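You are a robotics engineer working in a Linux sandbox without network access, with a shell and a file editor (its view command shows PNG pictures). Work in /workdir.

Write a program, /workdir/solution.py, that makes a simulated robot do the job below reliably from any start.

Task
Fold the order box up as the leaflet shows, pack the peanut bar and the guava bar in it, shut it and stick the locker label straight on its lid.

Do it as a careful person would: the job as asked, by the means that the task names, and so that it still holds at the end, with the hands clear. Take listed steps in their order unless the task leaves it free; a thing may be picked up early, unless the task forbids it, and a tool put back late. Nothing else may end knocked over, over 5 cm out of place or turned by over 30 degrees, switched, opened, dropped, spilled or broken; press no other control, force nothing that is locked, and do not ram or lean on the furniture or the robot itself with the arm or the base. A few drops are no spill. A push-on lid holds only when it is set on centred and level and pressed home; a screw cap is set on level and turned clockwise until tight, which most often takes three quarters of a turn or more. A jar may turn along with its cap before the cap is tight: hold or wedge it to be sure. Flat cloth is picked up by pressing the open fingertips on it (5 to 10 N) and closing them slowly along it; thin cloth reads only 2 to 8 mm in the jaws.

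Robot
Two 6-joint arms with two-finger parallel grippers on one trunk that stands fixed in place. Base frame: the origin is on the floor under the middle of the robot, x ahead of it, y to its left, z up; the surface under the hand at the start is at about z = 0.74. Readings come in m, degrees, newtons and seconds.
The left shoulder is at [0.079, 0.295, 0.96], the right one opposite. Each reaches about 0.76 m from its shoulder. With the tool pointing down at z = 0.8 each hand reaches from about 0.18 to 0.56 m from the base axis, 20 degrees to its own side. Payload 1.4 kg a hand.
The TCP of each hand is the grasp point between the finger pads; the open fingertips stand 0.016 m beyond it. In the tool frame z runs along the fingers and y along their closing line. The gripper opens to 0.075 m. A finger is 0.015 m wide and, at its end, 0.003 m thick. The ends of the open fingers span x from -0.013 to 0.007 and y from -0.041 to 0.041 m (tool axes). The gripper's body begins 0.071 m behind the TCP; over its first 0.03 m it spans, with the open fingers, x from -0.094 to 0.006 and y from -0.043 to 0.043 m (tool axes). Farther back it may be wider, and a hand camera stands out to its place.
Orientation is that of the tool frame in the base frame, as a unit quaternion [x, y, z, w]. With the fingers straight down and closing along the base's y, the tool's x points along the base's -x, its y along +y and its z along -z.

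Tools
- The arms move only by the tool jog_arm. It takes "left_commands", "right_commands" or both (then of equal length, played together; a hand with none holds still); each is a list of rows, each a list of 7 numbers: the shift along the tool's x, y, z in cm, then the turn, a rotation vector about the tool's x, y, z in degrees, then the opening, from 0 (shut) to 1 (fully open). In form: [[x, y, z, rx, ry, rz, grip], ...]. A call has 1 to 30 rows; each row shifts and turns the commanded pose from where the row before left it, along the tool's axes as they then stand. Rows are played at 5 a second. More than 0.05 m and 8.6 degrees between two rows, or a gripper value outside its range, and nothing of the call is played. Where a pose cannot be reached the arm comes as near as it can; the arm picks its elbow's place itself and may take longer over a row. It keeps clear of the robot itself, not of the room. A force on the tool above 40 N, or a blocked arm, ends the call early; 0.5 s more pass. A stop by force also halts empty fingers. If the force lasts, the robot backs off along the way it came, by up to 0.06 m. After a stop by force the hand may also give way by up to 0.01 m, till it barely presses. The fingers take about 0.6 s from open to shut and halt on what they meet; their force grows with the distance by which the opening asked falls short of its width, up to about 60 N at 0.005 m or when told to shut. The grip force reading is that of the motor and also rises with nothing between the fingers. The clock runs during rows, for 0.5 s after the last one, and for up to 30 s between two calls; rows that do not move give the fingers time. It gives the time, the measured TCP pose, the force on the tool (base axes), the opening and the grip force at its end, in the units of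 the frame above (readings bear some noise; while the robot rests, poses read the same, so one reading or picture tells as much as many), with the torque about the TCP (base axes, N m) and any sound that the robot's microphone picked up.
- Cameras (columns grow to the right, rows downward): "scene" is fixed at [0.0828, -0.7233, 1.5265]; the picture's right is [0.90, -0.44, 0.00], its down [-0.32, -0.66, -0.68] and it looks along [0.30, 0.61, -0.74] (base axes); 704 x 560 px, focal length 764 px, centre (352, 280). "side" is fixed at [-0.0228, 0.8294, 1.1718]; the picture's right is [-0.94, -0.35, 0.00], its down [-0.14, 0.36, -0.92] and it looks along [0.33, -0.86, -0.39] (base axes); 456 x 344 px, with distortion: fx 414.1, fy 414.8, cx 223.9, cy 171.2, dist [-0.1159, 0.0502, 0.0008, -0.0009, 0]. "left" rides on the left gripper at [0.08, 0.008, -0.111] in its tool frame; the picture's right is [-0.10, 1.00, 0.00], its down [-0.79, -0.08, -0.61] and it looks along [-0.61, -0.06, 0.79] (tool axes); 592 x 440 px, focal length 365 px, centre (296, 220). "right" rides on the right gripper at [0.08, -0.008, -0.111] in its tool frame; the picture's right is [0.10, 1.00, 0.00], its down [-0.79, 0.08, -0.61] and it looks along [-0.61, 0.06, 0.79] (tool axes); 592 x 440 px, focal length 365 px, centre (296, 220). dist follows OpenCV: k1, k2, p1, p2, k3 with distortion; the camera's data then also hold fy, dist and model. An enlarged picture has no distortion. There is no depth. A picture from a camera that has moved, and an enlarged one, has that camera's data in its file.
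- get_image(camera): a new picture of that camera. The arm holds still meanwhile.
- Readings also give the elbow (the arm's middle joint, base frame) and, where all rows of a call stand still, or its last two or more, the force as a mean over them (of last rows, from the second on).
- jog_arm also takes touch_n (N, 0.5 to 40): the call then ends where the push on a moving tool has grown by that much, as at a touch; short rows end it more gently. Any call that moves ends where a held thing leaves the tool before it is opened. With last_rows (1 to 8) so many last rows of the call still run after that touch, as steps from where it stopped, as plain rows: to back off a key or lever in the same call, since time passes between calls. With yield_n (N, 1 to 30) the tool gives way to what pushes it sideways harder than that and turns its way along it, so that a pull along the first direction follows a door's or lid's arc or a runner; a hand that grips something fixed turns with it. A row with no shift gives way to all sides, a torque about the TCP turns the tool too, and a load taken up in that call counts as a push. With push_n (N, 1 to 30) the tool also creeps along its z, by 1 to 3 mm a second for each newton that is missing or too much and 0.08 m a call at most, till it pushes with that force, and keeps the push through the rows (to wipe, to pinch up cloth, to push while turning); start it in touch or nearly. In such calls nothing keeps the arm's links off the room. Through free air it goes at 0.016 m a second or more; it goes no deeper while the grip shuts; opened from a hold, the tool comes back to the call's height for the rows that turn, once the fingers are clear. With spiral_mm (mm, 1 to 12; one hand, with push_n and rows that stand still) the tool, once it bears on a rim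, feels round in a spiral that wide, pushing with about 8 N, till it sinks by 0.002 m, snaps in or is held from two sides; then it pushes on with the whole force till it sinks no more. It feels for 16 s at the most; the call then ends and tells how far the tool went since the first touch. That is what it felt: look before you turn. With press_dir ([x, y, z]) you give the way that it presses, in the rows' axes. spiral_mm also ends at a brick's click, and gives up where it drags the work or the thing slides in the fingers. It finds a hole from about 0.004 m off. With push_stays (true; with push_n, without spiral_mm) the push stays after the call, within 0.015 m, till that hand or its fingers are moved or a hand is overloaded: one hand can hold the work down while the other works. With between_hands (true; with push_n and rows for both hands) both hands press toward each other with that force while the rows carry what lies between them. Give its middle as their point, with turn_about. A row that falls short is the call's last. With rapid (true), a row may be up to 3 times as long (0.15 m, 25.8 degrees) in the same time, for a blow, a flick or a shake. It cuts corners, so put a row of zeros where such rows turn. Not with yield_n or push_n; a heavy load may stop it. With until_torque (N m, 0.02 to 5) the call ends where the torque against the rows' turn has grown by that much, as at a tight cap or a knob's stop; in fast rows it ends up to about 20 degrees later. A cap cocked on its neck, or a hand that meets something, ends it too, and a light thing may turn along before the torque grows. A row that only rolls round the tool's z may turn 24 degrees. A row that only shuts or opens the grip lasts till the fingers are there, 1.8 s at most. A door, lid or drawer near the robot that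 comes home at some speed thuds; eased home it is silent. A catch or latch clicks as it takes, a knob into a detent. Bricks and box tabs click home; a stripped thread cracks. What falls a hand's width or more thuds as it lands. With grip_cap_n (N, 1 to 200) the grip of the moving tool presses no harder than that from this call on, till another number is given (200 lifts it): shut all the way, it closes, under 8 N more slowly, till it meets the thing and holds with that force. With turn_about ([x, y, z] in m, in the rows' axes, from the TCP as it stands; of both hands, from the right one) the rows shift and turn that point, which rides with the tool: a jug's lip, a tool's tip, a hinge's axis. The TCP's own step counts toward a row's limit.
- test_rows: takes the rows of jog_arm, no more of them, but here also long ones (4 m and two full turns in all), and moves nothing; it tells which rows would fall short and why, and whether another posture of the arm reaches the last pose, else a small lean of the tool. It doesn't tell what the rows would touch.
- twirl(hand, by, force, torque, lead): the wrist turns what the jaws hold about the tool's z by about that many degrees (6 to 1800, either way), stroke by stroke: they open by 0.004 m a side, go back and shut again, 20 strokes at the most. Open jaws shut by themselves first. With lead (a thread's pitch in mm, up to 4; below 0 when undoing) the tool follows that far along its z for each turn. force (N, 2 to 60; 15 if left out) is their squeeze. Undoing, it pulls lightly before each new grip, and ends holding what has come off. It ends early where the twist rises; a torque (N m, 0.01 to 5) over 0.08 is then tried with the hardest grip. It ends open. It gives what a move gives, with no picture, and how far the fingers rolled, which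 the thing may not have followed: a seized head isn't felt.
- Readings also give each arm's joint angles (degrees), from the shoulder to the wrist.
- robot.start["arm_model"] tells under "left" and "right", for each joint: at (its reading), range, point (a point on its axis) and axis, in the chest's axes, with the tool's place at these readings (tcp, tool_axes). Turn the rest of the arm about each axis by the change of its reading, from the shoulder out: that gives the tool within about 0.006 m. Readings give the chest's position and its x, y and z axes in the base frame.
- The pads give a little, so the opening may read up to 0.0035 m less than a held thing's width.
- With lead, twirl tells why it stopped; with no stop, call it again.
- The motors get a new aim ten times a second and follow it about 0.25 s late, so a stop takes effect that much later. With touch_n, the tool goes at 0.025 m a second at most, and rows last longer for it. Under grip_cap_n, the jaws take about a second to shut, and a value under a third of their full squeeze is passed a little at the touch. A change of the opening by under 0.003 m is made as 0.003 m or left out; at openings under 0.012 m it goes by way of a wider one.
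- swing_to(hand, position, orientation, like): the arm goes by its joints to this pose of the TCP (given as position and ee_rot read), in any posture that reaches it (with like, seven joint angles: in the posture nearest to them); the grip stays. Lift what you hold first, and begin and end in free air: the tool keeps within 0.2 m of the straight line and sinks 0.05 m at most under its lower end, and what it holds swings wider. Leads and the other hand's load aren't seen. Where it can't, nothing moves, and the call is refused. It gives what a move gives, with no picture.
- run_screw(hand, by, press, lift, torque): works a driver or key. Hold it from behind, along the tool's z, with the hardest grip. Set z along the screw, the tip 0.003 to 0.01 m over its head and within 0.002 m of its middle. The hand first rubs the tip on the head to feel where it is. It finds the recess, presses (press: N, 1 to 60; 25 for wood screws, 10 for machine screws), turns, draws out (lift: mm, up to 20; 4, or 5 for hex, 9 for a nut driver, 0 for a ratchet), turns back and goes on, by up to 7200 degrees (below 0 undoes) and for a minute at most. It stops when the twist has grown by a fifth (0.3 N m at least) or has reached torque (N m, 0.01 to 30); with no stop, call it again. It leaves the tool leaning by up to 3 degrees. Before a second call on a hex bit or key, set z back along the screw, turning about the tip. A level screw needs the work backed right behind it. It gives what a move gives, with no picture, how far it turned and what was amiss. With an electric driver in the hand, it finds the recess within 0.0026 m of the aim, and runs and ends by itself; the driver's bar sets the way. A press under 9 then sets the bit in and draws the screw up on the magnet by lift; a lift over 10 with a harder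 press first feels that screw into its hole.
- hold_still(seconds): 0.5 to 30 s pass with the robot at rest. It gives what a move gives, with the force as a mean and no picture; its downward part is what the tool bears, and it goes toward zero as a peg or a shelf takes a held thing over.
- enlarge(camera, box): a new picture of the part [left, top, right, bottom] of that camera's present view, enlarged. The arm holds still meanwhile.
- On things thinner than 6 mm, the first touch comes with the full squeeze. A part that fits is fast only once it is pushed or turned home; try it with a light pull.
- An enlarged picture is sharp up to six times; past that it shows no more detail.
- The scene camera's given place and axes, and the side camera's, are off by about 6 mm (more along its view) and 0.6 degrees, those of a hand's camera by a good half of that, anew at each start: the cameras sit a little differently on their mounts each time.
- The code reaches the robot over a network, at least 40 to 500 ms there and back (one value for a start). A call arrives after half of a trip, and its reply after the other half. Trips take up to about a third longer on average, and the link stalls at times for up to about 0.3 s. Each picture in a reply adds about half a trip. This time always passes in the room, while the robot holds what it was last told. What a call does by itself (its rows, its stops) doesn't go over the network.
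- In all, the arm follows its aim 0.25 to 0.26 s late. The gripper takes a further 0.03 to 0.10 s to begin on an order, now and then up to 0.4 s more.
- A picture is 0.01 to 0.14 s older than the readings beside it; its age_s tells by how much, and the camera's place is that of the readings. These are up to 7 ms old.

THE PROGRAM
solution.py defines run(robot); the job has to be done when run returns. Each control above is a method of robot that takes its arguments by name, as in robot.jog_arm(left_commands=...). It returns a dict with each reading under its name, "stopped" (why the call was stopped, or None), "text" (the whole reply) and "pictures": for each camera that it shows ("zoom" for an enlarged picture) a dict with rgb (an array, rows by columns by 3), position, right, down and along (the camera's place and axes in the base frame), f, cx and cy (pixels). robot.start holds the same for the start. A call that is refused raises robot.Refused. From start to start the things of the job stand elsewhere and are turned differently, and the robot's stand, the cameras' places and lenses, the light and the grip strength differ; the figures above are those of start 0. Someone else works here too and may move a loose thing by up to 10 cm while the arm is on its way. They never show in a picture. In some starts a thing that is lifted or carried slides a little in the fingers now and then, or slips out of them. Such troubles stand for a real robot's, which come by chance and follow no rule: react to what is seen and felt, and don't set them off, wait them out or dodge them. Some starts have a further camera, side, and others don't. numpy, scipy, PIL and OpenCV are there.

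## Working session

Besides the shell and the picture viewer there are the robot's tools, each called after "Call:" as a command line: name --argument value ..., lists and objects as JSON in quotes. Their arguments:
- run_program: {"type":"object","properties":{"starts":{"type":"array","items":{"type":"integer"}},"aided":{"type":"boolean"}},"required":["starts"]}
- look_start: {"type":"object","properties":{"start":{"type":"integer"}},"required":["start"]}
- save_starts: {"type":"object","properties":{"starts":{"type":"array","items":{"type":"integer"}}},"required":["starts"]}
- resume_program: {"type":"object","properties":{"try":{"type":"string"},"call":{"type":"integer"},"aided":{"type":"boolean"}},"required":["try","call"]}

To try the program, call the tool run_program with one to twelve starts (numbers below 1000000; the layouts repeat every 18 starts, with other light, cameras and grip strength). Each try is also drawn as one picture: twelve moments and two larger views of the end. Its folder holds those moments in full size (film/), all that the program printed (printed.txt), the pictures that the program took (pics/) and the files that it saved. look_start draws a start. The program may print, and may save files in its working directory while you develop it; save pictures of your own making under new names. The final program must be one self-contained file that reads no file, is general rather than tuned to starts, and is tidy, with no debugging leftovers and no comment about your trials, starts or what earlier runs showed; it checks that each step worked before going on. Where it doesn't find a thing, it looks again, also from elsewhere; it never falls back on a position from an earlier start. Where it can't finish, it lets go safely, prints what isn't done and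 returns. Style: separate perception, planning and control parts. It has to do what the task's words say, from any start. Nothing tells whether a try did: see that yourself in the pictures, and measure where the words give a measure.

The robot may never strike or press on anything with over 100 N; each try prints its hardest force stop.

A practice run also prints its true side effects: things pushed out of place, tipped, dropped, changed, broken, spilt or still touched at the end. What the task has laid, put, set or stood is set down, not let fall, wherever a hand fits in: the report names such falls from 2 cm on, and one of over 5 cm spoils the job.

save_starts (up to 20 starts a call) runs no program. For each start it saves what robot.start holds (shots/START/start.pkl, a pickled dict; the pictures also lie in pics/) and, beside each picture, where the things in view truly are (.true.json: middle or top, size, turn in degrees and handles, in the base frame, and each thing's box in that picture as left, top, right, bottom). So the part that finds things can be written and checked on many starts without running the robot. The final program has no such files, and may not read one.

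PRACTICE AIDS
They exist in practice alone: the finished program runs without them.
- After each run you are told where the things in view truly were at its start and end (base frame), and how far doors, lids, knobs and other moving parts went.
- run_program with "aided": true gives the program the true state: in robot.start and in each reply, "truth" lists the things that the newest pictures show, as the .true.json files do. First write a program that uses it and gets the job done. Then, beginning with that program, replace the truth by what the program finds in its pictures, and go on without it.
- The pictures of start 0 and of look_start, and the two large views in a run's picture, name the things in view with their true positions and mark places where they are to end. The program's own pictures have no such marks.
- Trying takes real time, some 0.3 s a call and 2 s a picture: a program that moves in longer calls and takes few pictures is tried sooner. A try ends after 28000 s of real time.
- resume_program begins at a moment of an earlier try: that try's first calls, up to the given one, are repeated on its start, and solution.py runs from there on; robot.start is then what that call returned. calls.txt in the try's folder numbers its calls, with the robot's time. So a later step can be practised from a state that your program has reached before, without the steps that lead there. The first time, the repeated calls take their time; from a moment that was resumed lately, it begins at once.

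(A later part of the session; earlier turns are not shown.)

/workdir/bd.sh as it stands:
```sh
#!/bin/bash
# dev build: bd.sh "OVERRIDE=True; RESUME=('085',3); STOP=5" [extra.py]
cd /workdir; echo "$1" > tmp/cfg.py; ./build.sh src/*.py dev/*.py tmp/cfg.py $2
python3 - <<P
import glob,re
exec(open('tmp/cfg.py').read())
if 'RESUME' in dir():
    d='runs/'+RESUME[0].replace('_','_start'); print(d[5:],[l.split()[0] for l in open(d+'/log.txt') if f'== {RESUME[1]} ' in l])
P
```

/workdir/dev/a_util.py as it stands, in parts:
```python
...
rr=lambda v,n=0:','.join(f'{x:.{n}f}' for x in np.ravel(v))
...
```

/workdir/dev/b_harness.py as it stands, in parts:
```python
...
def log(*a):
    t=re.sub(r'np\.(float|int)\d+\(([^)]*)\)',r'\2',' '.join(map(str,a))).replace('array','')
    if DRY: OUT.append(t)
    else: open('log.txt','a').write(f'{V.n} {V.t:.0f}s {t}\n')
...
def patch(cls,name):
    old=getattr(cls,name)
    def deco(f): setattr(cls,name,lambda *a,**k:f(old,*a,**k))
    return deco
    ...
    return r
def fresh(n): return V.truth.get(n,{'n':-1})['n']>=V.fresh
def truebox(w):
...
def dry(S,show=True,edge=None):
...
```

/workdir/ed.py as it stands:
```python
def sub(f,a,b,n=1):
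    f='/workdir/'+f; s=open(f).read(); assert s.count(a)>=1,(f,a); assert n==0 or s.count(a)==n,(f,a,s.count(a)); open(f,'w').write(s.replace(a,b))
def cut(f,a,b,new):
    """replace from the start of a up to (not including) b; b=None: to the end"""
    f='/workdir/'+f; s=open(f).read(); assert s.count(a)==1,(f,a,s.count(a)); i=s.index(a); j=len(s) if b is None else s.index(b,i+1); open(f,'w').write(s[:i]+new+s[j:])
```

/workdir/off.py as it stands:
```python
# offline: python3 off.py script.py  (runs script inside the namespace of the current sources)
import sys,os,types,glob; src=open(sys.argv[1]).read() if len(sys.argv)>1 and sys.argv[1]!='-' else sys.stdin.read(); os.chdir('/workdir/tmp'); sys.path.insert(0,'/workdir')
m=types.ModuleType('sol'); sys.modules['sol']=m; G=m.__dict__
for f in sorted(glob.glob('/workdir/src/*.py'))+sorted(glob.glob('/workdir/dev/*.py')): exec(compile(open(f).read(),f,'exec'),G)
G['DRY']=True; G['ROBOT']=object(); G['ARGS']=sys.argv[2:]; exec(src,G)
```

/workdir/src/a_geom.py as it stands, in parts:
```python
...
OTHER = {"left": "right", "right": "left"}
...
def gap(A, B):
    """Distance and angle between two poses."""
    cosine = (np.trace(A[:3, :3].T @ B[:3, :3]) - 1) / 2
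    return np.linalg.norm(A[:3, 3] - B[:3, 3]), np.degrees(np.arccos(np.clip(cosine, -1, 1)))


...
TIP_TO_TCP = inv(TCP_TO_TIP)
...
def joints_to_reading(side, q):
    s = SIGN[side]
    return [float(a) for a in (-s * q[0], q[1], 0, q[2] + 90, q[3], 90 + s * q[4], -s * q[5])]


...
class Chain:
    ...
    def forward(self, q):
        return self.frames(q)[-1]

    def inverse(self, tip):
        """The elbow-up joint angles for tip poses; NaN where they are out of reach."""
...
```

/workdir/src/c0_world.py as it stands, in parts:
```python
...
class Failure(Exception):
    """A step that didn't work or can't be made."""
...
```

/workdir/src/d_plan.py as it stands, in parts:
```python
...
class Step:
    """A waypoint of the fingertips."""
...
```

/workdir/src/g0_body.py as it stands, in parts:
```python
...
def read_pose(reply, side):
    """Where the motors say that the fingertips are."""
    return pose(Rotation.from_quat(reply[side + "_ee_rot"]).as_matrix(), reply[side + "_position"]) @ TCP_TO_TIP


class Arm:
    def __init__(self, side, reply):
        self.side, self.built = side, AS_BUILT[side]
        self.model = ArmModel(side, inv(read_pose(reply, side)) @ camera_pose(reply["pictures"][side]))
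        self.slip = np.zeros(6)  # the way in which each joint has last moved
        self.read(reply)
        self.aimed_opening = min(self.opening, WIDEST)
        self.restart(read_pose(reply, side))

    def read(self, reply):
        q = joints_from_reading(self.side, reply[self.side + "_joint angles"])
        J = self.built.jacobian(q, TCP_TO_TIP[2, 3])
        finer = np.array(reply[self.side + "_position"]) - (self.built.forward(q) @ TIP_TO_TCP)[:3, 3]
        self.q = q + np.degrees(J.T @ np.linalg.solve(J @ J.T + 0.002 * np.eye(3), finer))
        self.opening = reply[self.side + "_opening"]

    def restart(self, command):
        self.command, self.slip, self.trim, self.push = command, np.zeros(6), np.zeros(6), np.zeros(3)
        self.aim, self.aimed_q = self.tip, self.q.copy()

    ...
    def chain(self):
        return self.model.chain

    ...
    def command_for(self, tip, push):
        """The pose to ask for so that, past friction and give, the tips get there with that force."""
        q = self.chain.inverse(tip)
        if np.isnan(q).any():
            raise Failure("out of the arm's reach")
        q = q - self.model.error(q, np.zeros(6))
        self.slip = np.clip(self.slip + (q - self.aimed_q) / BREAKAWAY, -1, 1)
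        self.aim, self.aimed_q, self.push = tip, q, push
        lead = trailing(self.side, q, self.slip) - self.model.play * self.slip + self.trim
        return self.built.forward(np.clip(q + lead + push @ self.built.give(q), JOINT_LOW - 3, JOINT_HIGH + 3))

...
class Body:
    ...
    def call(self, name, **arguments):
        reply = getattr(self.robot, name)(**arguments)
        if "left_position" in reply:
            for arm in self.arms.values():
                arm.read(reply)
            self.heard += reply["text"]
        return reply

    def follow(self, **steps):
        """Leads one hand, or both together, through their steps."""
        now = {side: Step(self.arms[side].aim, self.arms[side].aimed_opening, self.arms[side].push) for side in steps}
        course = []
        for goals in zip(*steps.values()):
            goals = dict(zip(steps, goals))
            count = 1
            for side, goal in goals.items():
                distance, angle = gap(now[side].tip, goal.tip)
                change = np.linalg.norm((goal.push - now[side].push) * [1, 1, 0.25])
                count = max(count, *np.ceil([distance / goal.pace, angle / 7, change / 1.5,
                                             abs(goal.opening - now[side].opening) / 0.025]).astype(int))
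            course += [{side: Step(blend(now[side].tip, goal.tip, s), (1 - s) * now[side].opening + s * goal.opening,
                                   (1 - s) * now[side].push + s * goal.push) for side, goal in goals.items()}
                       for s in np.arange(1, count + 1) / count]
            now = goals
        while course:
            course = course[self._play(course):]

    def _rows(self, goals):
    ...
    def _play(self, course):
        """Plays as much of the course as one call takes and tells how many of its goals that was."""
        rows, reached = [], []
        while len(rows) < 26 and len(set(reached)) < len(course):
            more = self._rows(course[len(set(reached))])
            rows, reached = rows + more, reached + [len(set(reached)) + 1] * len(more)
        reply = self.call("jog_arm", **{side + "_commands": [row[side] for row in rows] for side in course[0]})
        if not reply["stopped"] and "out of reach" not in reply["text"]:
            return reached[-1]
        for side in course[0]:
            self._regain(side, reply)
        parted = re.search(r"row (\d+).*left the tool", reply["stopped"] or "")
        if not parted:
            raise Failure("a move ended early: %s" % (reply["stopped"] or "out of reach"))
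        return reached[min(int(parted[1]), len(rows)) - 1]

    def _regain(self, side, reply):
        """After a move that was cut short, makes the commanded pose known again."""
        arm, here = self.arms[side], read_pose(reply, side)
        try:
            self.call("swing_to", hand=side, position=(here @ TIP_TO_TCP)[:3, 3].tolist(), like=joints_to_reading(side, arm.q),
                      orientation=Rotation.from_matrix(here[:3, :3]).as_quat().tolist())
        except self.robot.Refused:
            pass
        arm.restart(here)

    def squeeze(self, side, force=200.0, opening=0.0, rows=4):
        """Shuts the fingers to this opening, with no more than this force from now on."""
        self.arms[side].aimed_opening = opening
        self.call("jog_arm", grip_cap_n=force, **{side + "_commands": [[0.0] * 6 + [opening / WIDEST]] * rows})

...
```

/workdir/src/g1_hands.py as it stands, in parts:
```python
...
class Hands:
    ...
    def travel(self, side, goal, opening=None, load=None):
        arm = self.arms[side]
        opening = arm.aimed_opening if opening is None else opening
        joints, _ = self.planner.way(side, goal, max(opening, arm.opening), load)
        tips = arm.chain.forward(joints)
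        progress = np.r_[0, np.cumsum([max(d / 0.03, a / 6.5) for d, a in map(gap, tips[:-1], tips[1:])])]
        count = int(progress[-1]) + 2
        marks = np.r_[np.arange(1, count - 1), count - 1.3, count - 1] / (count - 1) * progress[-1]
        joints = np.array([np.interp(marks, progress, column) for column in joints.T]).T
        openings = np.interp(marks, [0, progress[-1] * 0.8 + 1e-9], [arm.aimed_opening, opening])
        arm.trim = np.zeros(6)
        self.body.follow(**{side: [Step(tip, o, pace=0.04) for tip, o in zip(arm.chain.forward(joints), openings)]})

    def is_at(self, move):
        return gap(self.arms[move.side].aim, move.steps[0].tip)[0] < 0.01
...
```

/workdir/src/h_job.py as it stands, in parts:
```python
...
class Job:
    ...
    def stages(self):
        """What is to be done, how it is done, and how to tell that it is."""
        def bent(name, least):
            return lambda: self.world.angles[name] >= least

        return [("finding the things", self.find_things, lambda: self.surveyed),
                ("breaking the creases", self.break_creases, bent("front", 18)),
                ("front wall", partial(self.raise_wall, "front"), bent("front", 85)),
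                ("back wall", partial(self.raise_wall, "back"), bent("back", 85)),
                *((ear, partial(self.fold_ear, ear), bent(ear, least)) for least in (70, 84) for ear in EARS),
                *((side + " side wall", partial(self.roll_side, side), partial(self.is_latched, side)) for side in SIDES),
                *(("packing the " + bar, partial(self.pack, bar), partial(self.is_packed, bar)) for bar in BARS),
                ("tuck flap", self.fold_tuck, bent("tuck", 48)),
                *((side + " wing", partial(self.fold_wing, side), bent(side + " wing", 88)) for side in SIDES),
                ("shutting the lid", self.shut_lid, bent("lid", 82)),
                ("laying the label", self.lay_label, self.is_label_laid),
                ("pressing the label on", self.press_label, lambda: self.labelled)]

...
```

```bash
cd /workdir && grep -B1 swing runs/096_start7/calls.txt | tail -6; python3 - <<'E'
from ed import *
sub('src/g0_body.py','''        q = self.chain.inverse(tip)
        if np.isnan(q).any():
            raise Failure("out of the arm's reach")
        q = q - self''','''        q = self.chain.inverse(tip)
        q = q - self''')
sub('src/g0_body.py','''        while course:
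            course = course[self._play(course):]
''','''        if any(np.isnan(self.arms[side].chain.inverse(np.array([goals[side].tip for goals in course]))).any() for side in steps):
            raise Failure("out of the arm's reach")
        while course:
            course = course[self._play(course):]
''')
sub('src/g0_body.py','''        self.opening = reply[self.side + "_opening"]
''','''        self.opening, self.reading = reply[self.side + "_opening"], read_pose(reply, self.side)
''')
sub('src/g0_body.py','self.restart(read_pose(reply, side))','self.restart()')
sub('src/g0_body.py','''    def restart(self, command):
        self.command, self.slip, self.trim, self.push = command, np''','''    def restart(self):
        self.command, self.slip, self.trim, self.push = self.reading, np''')
sub('src/g0_body.py','''        for side in course[0]:
            self._regain(side, reply)
''','''        for side in course[0]:
            if not self.regain(side) and "%s hand" % OTHER[side] not in reply["text"]:
                self.arms[side].restart()
''')
cut('src/g0_body.py','    def _regain(self, side, reply):','    def squeeze','''    def regain(self, side):
        """Makes the commanded pose known again, as is needed after a move that was cut short; tells whether that worked."""
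        arm = self.arms[side]
        tcp, here = arm.reading @ TIP_TO_TCP, arm.reading
        try:
            self.call("swing_to", hand=side, position=tcp[:3, 3].tolist(), like=joints_to_reading(side, arm.q),
                      orientation=Rotation.from_matrix(tcp[:3, :3]).as_quat().tolist())
        except self.robot.Refused:
            return False
        arm.restart()
        arm.command = here
        return True

    def check_arrival(self, side):
        """In free air, a hand that rests far from its aim has another commanded pose than is thought."""
        arm = self.arms[side]
        goal = Step(arm.aim, arm.aimed_opening)
        if gap(arm.tip, arm.aim)[0] > 0.006 and self.regain(side):
            self.follow(**{side: [goal] * 2})

''')
sub('src/g1_hands.py','''zip(arm.chain.forward(joints), openings)]})
''','''zip(arm.chain.forward(joints), openings)]})
        self.body.check_arrival(side)
''')
sub('dev/b_harness.py','''def fresh(n):''','''@patch(Body,'regain')
def _(old,s,side):
    a=s.arms[side]; e=rr((a.tip-a.aim)[:3,3]*1e3); r=old(s,side); log('   regain',side,e,'' if r else 'REFUSED'); return r
def fresh(n):''')
E
sed -n 120,349p src/f1_moves.py
```

```text
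--
578 965.8 s hold_still
579 966.7 s swing_to
--
586 976.1 s hold_still
587 976.9 s swing_to
    """Ways to break both wall creases while the back wall is held down: the bottom is tipped up
    by the front wall's edge, then the front wall is pinched and bent as the bottom goes down.
    Without the hold, the hand then takes the box to the goal."""
    hinge, moves = Hinge(world, "bottom"), []
    for side, along, flip in product(SIDES, (-70, -50, -30, 30, 50, 70), (1, -1)):
        finger = OuterFinger(hinge, 171.8, along, flip)
        if -0.015 < hinge.point(along, finger.width, 0)[0] - world.table_edge < 0.022:
            continue
        steps = finger.bite(34)
        steps += [finger.under(7, 10, 18, 55, 0, clear=10), finger.under(7, 10, 18, 55, 0, 3),
                  finger.under(20, 14, 18, 55, 0.5, 3), finger.under(35, 22, 20, 50, 1, 2),
                  finger.under(55, 35, 26, 30), finger.under(55, 35, 26, 3), finger.under(55, 35, 26, 0)]
        states = [{"bottom": tipped, "front": bent}
                  for tipped, bent in ((55, 0), (68, 0), (55, 15), (35, 45), (15, 75), (15, 85), (25, 65), (35, 50))]
        folds = carried(world, "front", steps[-2], states)
        folds[1].dwell = folds[5].dwell = 5.0
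        folds[-1].check = True
        held = inv(world.frames(**states[-1])["front"]) @ folds[-1].tip
        tipped, level = {"bottom": 15.0, "front": 50.0, "back": 15.0}, {"bottom": 0.0, "front": 62.0, "back": 30.0}
        steps += folds
        for share, state in ((0.1, tipped), (0.5, {**level, "bottom": 4.0}), (1.0, level)):
            box = blend(world.box, goal, share)
            steps.append(Step(panel_frames(state, box)["front"] @ held, angles=state, box=box))
        steps += [replace(steps[-1], opening=0.04), Step(drawn_back(steps[-1].tip, 0.04), 0.04, angles={**level, "front": 47.0}, box=goal)]
        moves.append(Move(side, steps, (along / 80) ** 2, (along, flip)))
    return moves


def finger_hull(opening=0.0):
    """Points along the edges of the two fingers, from the tip pose."""
    depth = np.arange(0, 66, 4.0)
    thick = np.interp(depth, [0, 25, 65], [3, 7, 24]) + opening / MM / 2
    return MM * np.vstack([np.column_stack([x + 0 * depth, s * thick, -depth])
                           for x in (6, -6 - 0.73 * depth) for s in (1, -1)])


FINGER_END = finger_hull()[finger_hull()[:, 2] == 0]


def against(frame, name, tip, away, face=-1):
    """The tip pose, backed away just so far that shut fingers stay off the panel's lower (-1) or
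    upper face; and the point of the blank at which they then touch it."""
    corners = cv2.convexHull(PANELS[name].outline[:, :2].astype(np.float32))[:, 0]
    edges = np.roll(corners, -1, axis=0) - corners
    inward = np.column_stack([-edges[:, 1], edges[:, 0]])
    shifts = np.outer(np.arange(0, 0.05, 0.001), away)
    hull = apply(inv(frame) @ tip, finger_hull()) + (shifts @ frame[:3, :3])[:, None]
    covered = (hull[..., :2] @ inward.T >= (corners * inward).sum(axis=1)).all(axis=-1)
    sunk = np.where(covered, CARD / 2 - face * hull[..., 2], -1.0)
    free = np.argmin(np.r_[sunk.max(axis=1)[:-1] > 0, False])
    last = max(free - 1, 0)
    return shifted(tip, shifts[free]), hull[last, sunk[last] > sunk[last].max() - 0.002].mean(axis=0)


def pushing(world, hinge, R, along, radius, angle, effort=1.0, clear=0.0, face=-1, **more):
    """The step at which shut fingers bear on a panel at this angle, at about this radius."""
    away = face * hinge.ray(max(angle, 90) + 90)
    tip = standing(R, hinge.point(along, radius * min(1.0, 0.3 + angle / 100), angle))
    tip = against(world.frames(**{hinge.name: angle})[hinge.name], hinge.name, tip, away, face)[0]
    return Step(shifted(tip, clear * MM * away), 0.0, -face * effort * hinge.resistance(angle, radius), {hinge.name: angle}, **more)


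SETTING = 9.0  # seconds in which a crease that is held bent loses what it will of its spring
KEPT = 0.6  # the share of its angle that it keeps after that


def span(start, end, stride):
    return np.linspace(start, end, int(abs(end - start) / stride) + 2)


def there_and_back(start, goal, stride=20, end=None):
    """The angles through which a crease is bent and let back, the share of its strength with
    which it resists at each, and whether that is the goal."""
    out, home = span(start, goal, stride), span(goal, end or KEPT * goal - 8, 1.5 * stride)[1:]
    efforts = np.r_[np.minimum(1, (out - start) / max(12, 0.6 * start)), (home - home[-1]) / (goal - home[-1]) * 0.7]
    return list(zip(np.r_[out, home], efforts, np.r_[out, home] == goal))


UPRIGHT = 88.5  # the side walls roll in only if the front and back walls are within a few degrees of this
EARS_LANDED = 135.0  # a wall's angle from which on its flat ears bear on the side panels


def front_wall_folds(world, goal):
    hinge, moves, course = Hinge(world, "front"), [], there_and_back(world.angles["front"], goal, end=82)
    for heading, lean, along in product(range(-180, 180, 30), product((-12, -25), (-25, 0, 25)), (-40, 40)):
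        R = world.box[:3, :3] @ hand(heading, lean)
        first, last = (pushing(world, hinge, R, along, 45, course[i][0], 0, 12) for i in (0, -1))
        last.angles = {"front": UPRIGHT}
        steps = [Step(shifted(first.tip, 0.045 * Z)), first]
        steps += [pushing(world, hinge, R, along, 45, angle, effort, check=is_goal) for angle, effort, is_goal in course]
        steps += [last, replace(last, tip=shifted(last.tip, 0.04 * Z))]
        moves += [Move(side, steps, 0.0, (heading, lean, along)) for side in SIDES]
    return moves


def back_wall_folds(world, goal):
    """Ways to swing the back wall over by the lid, which is still stiff on it: shut fingers come from
    the side and get behind the tuck flap. Once the ears have landed, they slide down onto the wall itself."""
    hinge, moves, course = Hinge(world, "back"), [], there_and_back(world.angles["back"], goal, end=82)
    states = [{"back": angle, "lid": world.angles["lid"] + 7 * effort} for angle, effort, _ in course]
    frames = [world.frames(**state)["tuck"] for state in states]
    for side, heading, ahead in product(SIDES, range(-150, 180, 30), (0, 15, 30, 42)):
        steps, cost = [], 0.0
        for (angle, effort, is_goal), state, frame in zip(course, states, frames):
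            lean = (-ahead * (1 - angle / 180), SIGN[side] * np.interp(angle, [30, 90, 140], [60, 50, 40]))
            tip = pose(world.box[:3, :3] @ hand(heading, lean), apply(frame, [0.245, SIGN[side] * 0.042, 0]))
            step = Step(against(frame, "tuck", tip, -frame[:3, 2])[0], 0.0, effort * hinge.resistance(angle, 188), state, 0.015)
            down = [step] + [replace(step, tip=standing(tip[:3, :3], hinge.point(-SIGN[side] * 30, radius, angle - 2, -6)),
                                     push=hinge.resistance(angle, radius)) for radius in (150, 100, 48) if angle >= EARS_LANDED]
            steps += down[:-1] + [replace(down[-1], check=is_goal)] + down[-2::-1]
            cost = max(cost, (gap(tip, step.tip)[0] / 0.03) ** 2)
        first, last = (shifted(steps[i].tip, -0.015 * frames[i][:3, 2]) for i in (0, -1))
        aside = 0.055 * SIGN[side] * world.box[:3, 1]
        steps = ([Step(shifted(first, aside + 0.02 * Z)), Step(shifted(first, 0.8 * aside)), Step(first)] + steps
                 + [Step(tip, angles={"back": UPRIGHT}, pace=0.015) for tip in (last, shifted(last, aside))])
        moves.append(Move(side, steps, cost, (heading, ahead)))
    return moves


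def wall_press(world, name, step, force, lead=0.0):
    """From a step at which the fingers bear on a wall, that at which they press it on from where it now is."""
    hinge, angle = Hinge(world, name), world.angles[name] + lead
    point = apply(turn_about(hinge.pivot, hinge.axis, angle - step.angles[name]), step.tip[:3, 3])
    ears = {"%s %s ear" % (side, name): min(0.0, 2.2 * (EARS_LANDED + 2 - angle)) for side in SIDES}
    return Step(pose(step.tip[:3, :3], point), 0.0, force * hinge.ray(angle + 112), {name: angle, **ears})


# An ear's angle, and the left hand's heading and lean as it sweeps it there, clear of lid and wing
EAR_SWEEPS = {"front": [(0, 60, -12, 0), (25, 45, -18, 0), (50, 30, -20, 8), (75, 15, -20, 16), (100, 15, -20, 24), (150, 15, -12, 24)],
              "back": [(10, 10, -12, 48), (40, 10, -18, 48), (100, 30, -30, 48), (125, 40, -36, 48), (150, 50, -42, 42)]}


def looked_up(table, key):
    keys, *columns = zip(*table)
    return [np.interp(key, keys, column) for column in columns]


def ear_folds(world, name, goal):
    """Ways to sweep an ear round its upright crease with shut fingers; at the back they pass under the wing."""
    side, wall, _ = name.split()
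    rear, mirror = (1.0 if wall == "back" else -1.0), SIGN[side]
    course, moves = there_and_back(world.angles[name], goal, 22), []
    states = [{name: angle, wall: np.interp(angle, [0, 25, 100, 150], [world.angles[wall], 91, 89, 80])} for angle, _, _ in course]
    frames = [world.frames(**state)[name] for state in states]
    for turn, upright in product((0, -15, 15), (0, 8)):
        steps = []
        for (angle, effort, is_goal), state, frame in zip(course, states, frames):
            heading, ahead, out = looked_up(EAR_SWEEPS[wall], angle)
            R = world.box[:3, :3] @ hand(mirror * (heading + turn), (ahead + upright, mirror * out))
            point = apply(frame, [rear * 0.066, mirror * 0.09, 0]) + 0.038 * unit(mirror * frame[:3, 1] * [1, 1, 0])
            point[2] = TABLE + 0.012
            tip = against(frame, name, standing(R, point), -unit(frame[:3, 2] * [1, 1, 0]))[0]
            steps.append(Step(tip, 0.0, 1.3 * effort * frame[:3, 2], state, dwell=is_goal * SETTING))
        first, last = (shifted(steps[i].tip, -0.012 * frames[i][:3, 2] * [1, 1, 0]) for i in (0, -1))
        clear = 0.035 * (Z + mirror * world.box[:3, 1])
        steps = [Step(shifted(first, clear)), Step(first, exact=True)] + steps
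        rest = {**{ear: world.angles[ear] for ear in side_panels(side)[3:]}, wall: 80.0, name: KEPT * goal}
        steps += [Step(tip, angles=rest) for tip in (last, shifted(last, clear))]
        moves.append(Move(side, steps, abs(turn) / 30 + upright / 16, (turn, upright)))
    return moves


def side_lifts(world, side):
    hinge = Hinge(world, side + " outer")
    moves = []
    for flip, slant in product((1, -1), (-15, 0, 15)):
        finger = OuterFinger(hinge, 121.8, 0.0, flip, slant)
        steps = finger.bite(11, 5.0)
        steps += [finger.step(hinge.point(0, 121.8 + beyond, 0, above), 25, 55, push=push, pace=0.004)
                  for beyond, above, push in ((10, 6, 0 * Z), (8, -2, -2 * Z), (-10, -2, -Z - 5 * hinge.outward), (-14, 5, -1 * hinge.outward))]
        steps += [finger.under(a, 30, 22, 55, e) for a, e in ((25, 1), (45, 1), (65, 1), (45, 0.5), (25, 0))]
        steps += [finger.under(25, 30, 22, 55, 0, clear=30)]
        moves.append(Move(side, steps + [replace(steps[-1], tip=shifted(steps[-1].tip, 0.03 * Z))], (slant / 10) ** 2, (flip, slant)))
    return moves


def side_rolls(world, side):
    """Ways to stand an outer wall up with shut fingers and to roll its inner wall over with one of
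    them, while the other comes down behind the outer wall; at last they pinch the two together."""
    outer, top, inner = (side + part for part in (" outer", " top", " inner"))
    hinge, moves = Hinge(world, outer), []
    for flip, ahead, along, first_tilt in product((1, -1), (0, 12, 24), (-10, 0), (45, 34)):
        def facing(tilt):
            return astride(hinge, 90 - tilt, flip, -SIGN[side] * ahead)

        def rising(angle, clear=0.0):
            away = -hinge.ray(angle + 90)
            tip = pose(facing(np.interp(angle, [15, 90], [first_tilt, 20])), hinge.point(SIGN[side] * along, 104, angle))
            tip = against(world.frames(**{outer: angle})[inner], inner, tip, unit(away + hinge.outward))[0]
            return Step(shifted(tip, clear * hinge.outward), 0.0, hinge.resistance(angle, 110) * (not clear), {outer: angle}, 0.012)

        def rolling(over, down, radius, backing, inward=0.0, **more):
            state = {outer: 90.0, top: over, inner: down}
            frame, R = world.frames(**state)[inner], facing(np.interp(over + down, [0, 100, 160], [20, 18, 0]))
            pad = apply(frame, [along * MM, SIGN[side] * (158.1 + radius) * MM, -CARD / 2])
            pad = pad + 0.003 * max(cos(over + down), 0) * hinge.outward
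            opening = max(0.0, backing * MM - (pad - hinge.pivot) @ hinge.outward) / abs(R[:, 1] @ hinge.outward)
            push = hinge.moment / (radius * MM) * frame[:3, 2]
            if inward:
                push = push * Z - inward * hinge.outward
            return Step(shifted(standing(R, pad), -flip * R[:, 1] * opening / 2), opening, push, state, 0.005, **more)

        def closing(height, opening, press):
            point = hinge.point(SIGN[side] * along, 2 - opening / 2, 0, height)
            return Step(standing(facing(0), point), opening * MM, -press * Z - 1.5 * hinge.outward,
                        {outer: 90.0, top: 82.0, inner: 108.0 - opening}, 0.005)

        start = max(world.angles[outer], 14)
        first = rising(start, 0.025)
        steps = [Step(shifted(first.tip, 0.03 * Z)), first] + [rising(angle) for angle in span(start, 92, 20)]
        steps += [rolling(20, 10, 36, -10), rolling(50, 10, 30, 10), rolling(85, 15, 26, 20), rolling(90, 30, 25, 2, 3, dwell=8.0)]
        steps += [closing(25, 38, 4), closing(1.5, 38, 4), closing(1.5, 28, 1), closing(1.5, 18, 0), closing(3, 10, 0)]
        low = closing(1.5, 10, 0).tip
        high = shifted(low, 0.009 * Z)
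        steps += [Step(high, 0.014), Step(high, squeeze=6.0), Step(high, push=-5 * Z), Step(low, push=-12 * Z, pace=0.002), Step(low),
                  Step(low, 0.03, squeeze=FULL_GRIP), Step(shifted(low, 0.07 * Z), 0.03)]
        moves.append(Move(side, steps, (ahead / 40) ** 2 + (45 - first_tilt) / 15, (flip, ahead, along, first_tilt)))
    return moves


def top_presses(world, side):
    """Ways to press on a side wall's top, so that its tabs go all the way into their slots."""
    moves = []
    for back in (10, 18):
        R = world.box[:3, :3] @ hand(-90 * SIGN[side], (-back, 0))
        tip = standing(R, apply(world.box, [-0.012, SIGN[side] * 0.087, 0.0596]))
        above, home = Step(shifted(tip, 0.025 * Z)), dict.fromkeys(side_panels(side), 90.0)
        steps = [above, Step(shifted(tip, 0.006 * Z), exact=True), Step(tip, pace=0.003), Step(tip, 0.0, -16 * Z, home, dwell=1.0)]
        moves.append(Move(side, steps + [Step(tip), above], back / 20, back))
    return moves
```

```bash
cd /workdir && python3 - <<'E'
from ed import *
sub('src/h_job.py','bent("lid", 82)','bent("lid", 79)')
E
python3 off.py <<'E'
dry(3)
E
./bd.sh "OVERRIDE=False; TRIES=3"
```

```text
== 1 breaking the creases
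 # first_folds L (-30, 1) c1.0  | hold R (100, -40, 1.5) c0.7 
== 2 front wall
 # front_wall_folds R (90, (-12, -25), -40) c0.3  | hold L (25, 50, 1.5, 90) c0.0 
== 3 back wall
 # back_wall_folds R (60, 15) c6.2 feeder:11@0 rw:5@2 | hold L (10, 190, 1.5, 0) c0.3 
== 4 left back ear
 # ear_folds L (0, 0) c1.1  | hold R (0, -60, 1.5, 90) c0.3 
== 5 left front ear
 # ear_folds L (15, 0) c0.7  | hold R (0, -60, 1.5, 90) c0.2 
== 6 right back ear
 # ear_folds R (-15, 0) c2.5 feeder:8@3 | hold L (10, 190, 1.5, 0) c0.0 
== 7 right front ear
 # ear_folds R (0, 8) c2.4 rbe:1@9 margin6 | hold same
== 8 left back ear
== 9 left front ear
== 10 right back ear
== 11 right front ear
== 12 left side wall
 # side_lifts L (-1, 0) c0.2  | hold R (0, -93.0, 1.5, 90) c0.2 
 # front_wall_folds L (-90, (-12, 25), 40) c-0.3  | hold same
 # back_wall_folds L (-90, 0) c2.6  | hold R (0, -93.0, 1.5, 90) c0.3 OWN:14@0
 # side_rolls L (-1, 24, -10, 45) c2.8 ARM:16@12 | hold same
 # top_presses L 10 c0.5 
== 13 right side wall
 # side_lifts R (1, 0) c1.7 feeder:11@12 | hold L (-5, 25) c0.0 
 # side_rolls R (1, 24, -10, 45) c2.8 ARM:13@11 | hold same
 # top_presses R 10 c0.5 
== 14 packing the peanut bar
 # bar_packs L (-30, 0) c1.8 rt:4@11 ri:3@11
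== 15 packing the guava bar
 # bar_packs L (-30, 0) c1.8 lt:4@11 li:3@11
== 16 tuck flap
 # tuck_folds R (1, 45, 0) c0.6 
== 17 left wing
 # wing_folds L (0, 0) c1.3  | hold R 38 c0.0 
== 18 right wing
 # wing_folds R (0, 18) c2.1  | hold L 38 c0.0 tuck:4@0
== 19 shutting the lid
 # box_returns L (1, 0, -38) c0.0 
 # lid_shuts L 25 c0.1 
== 20 laying the label
 # label_takes R (40, 1, 0) c0.1 
 #  beside L (-30, 24, 25) c0.1 
== 21 pressing the label on
 # label_presses L 0 c0.0 
t=808 calls 264
```

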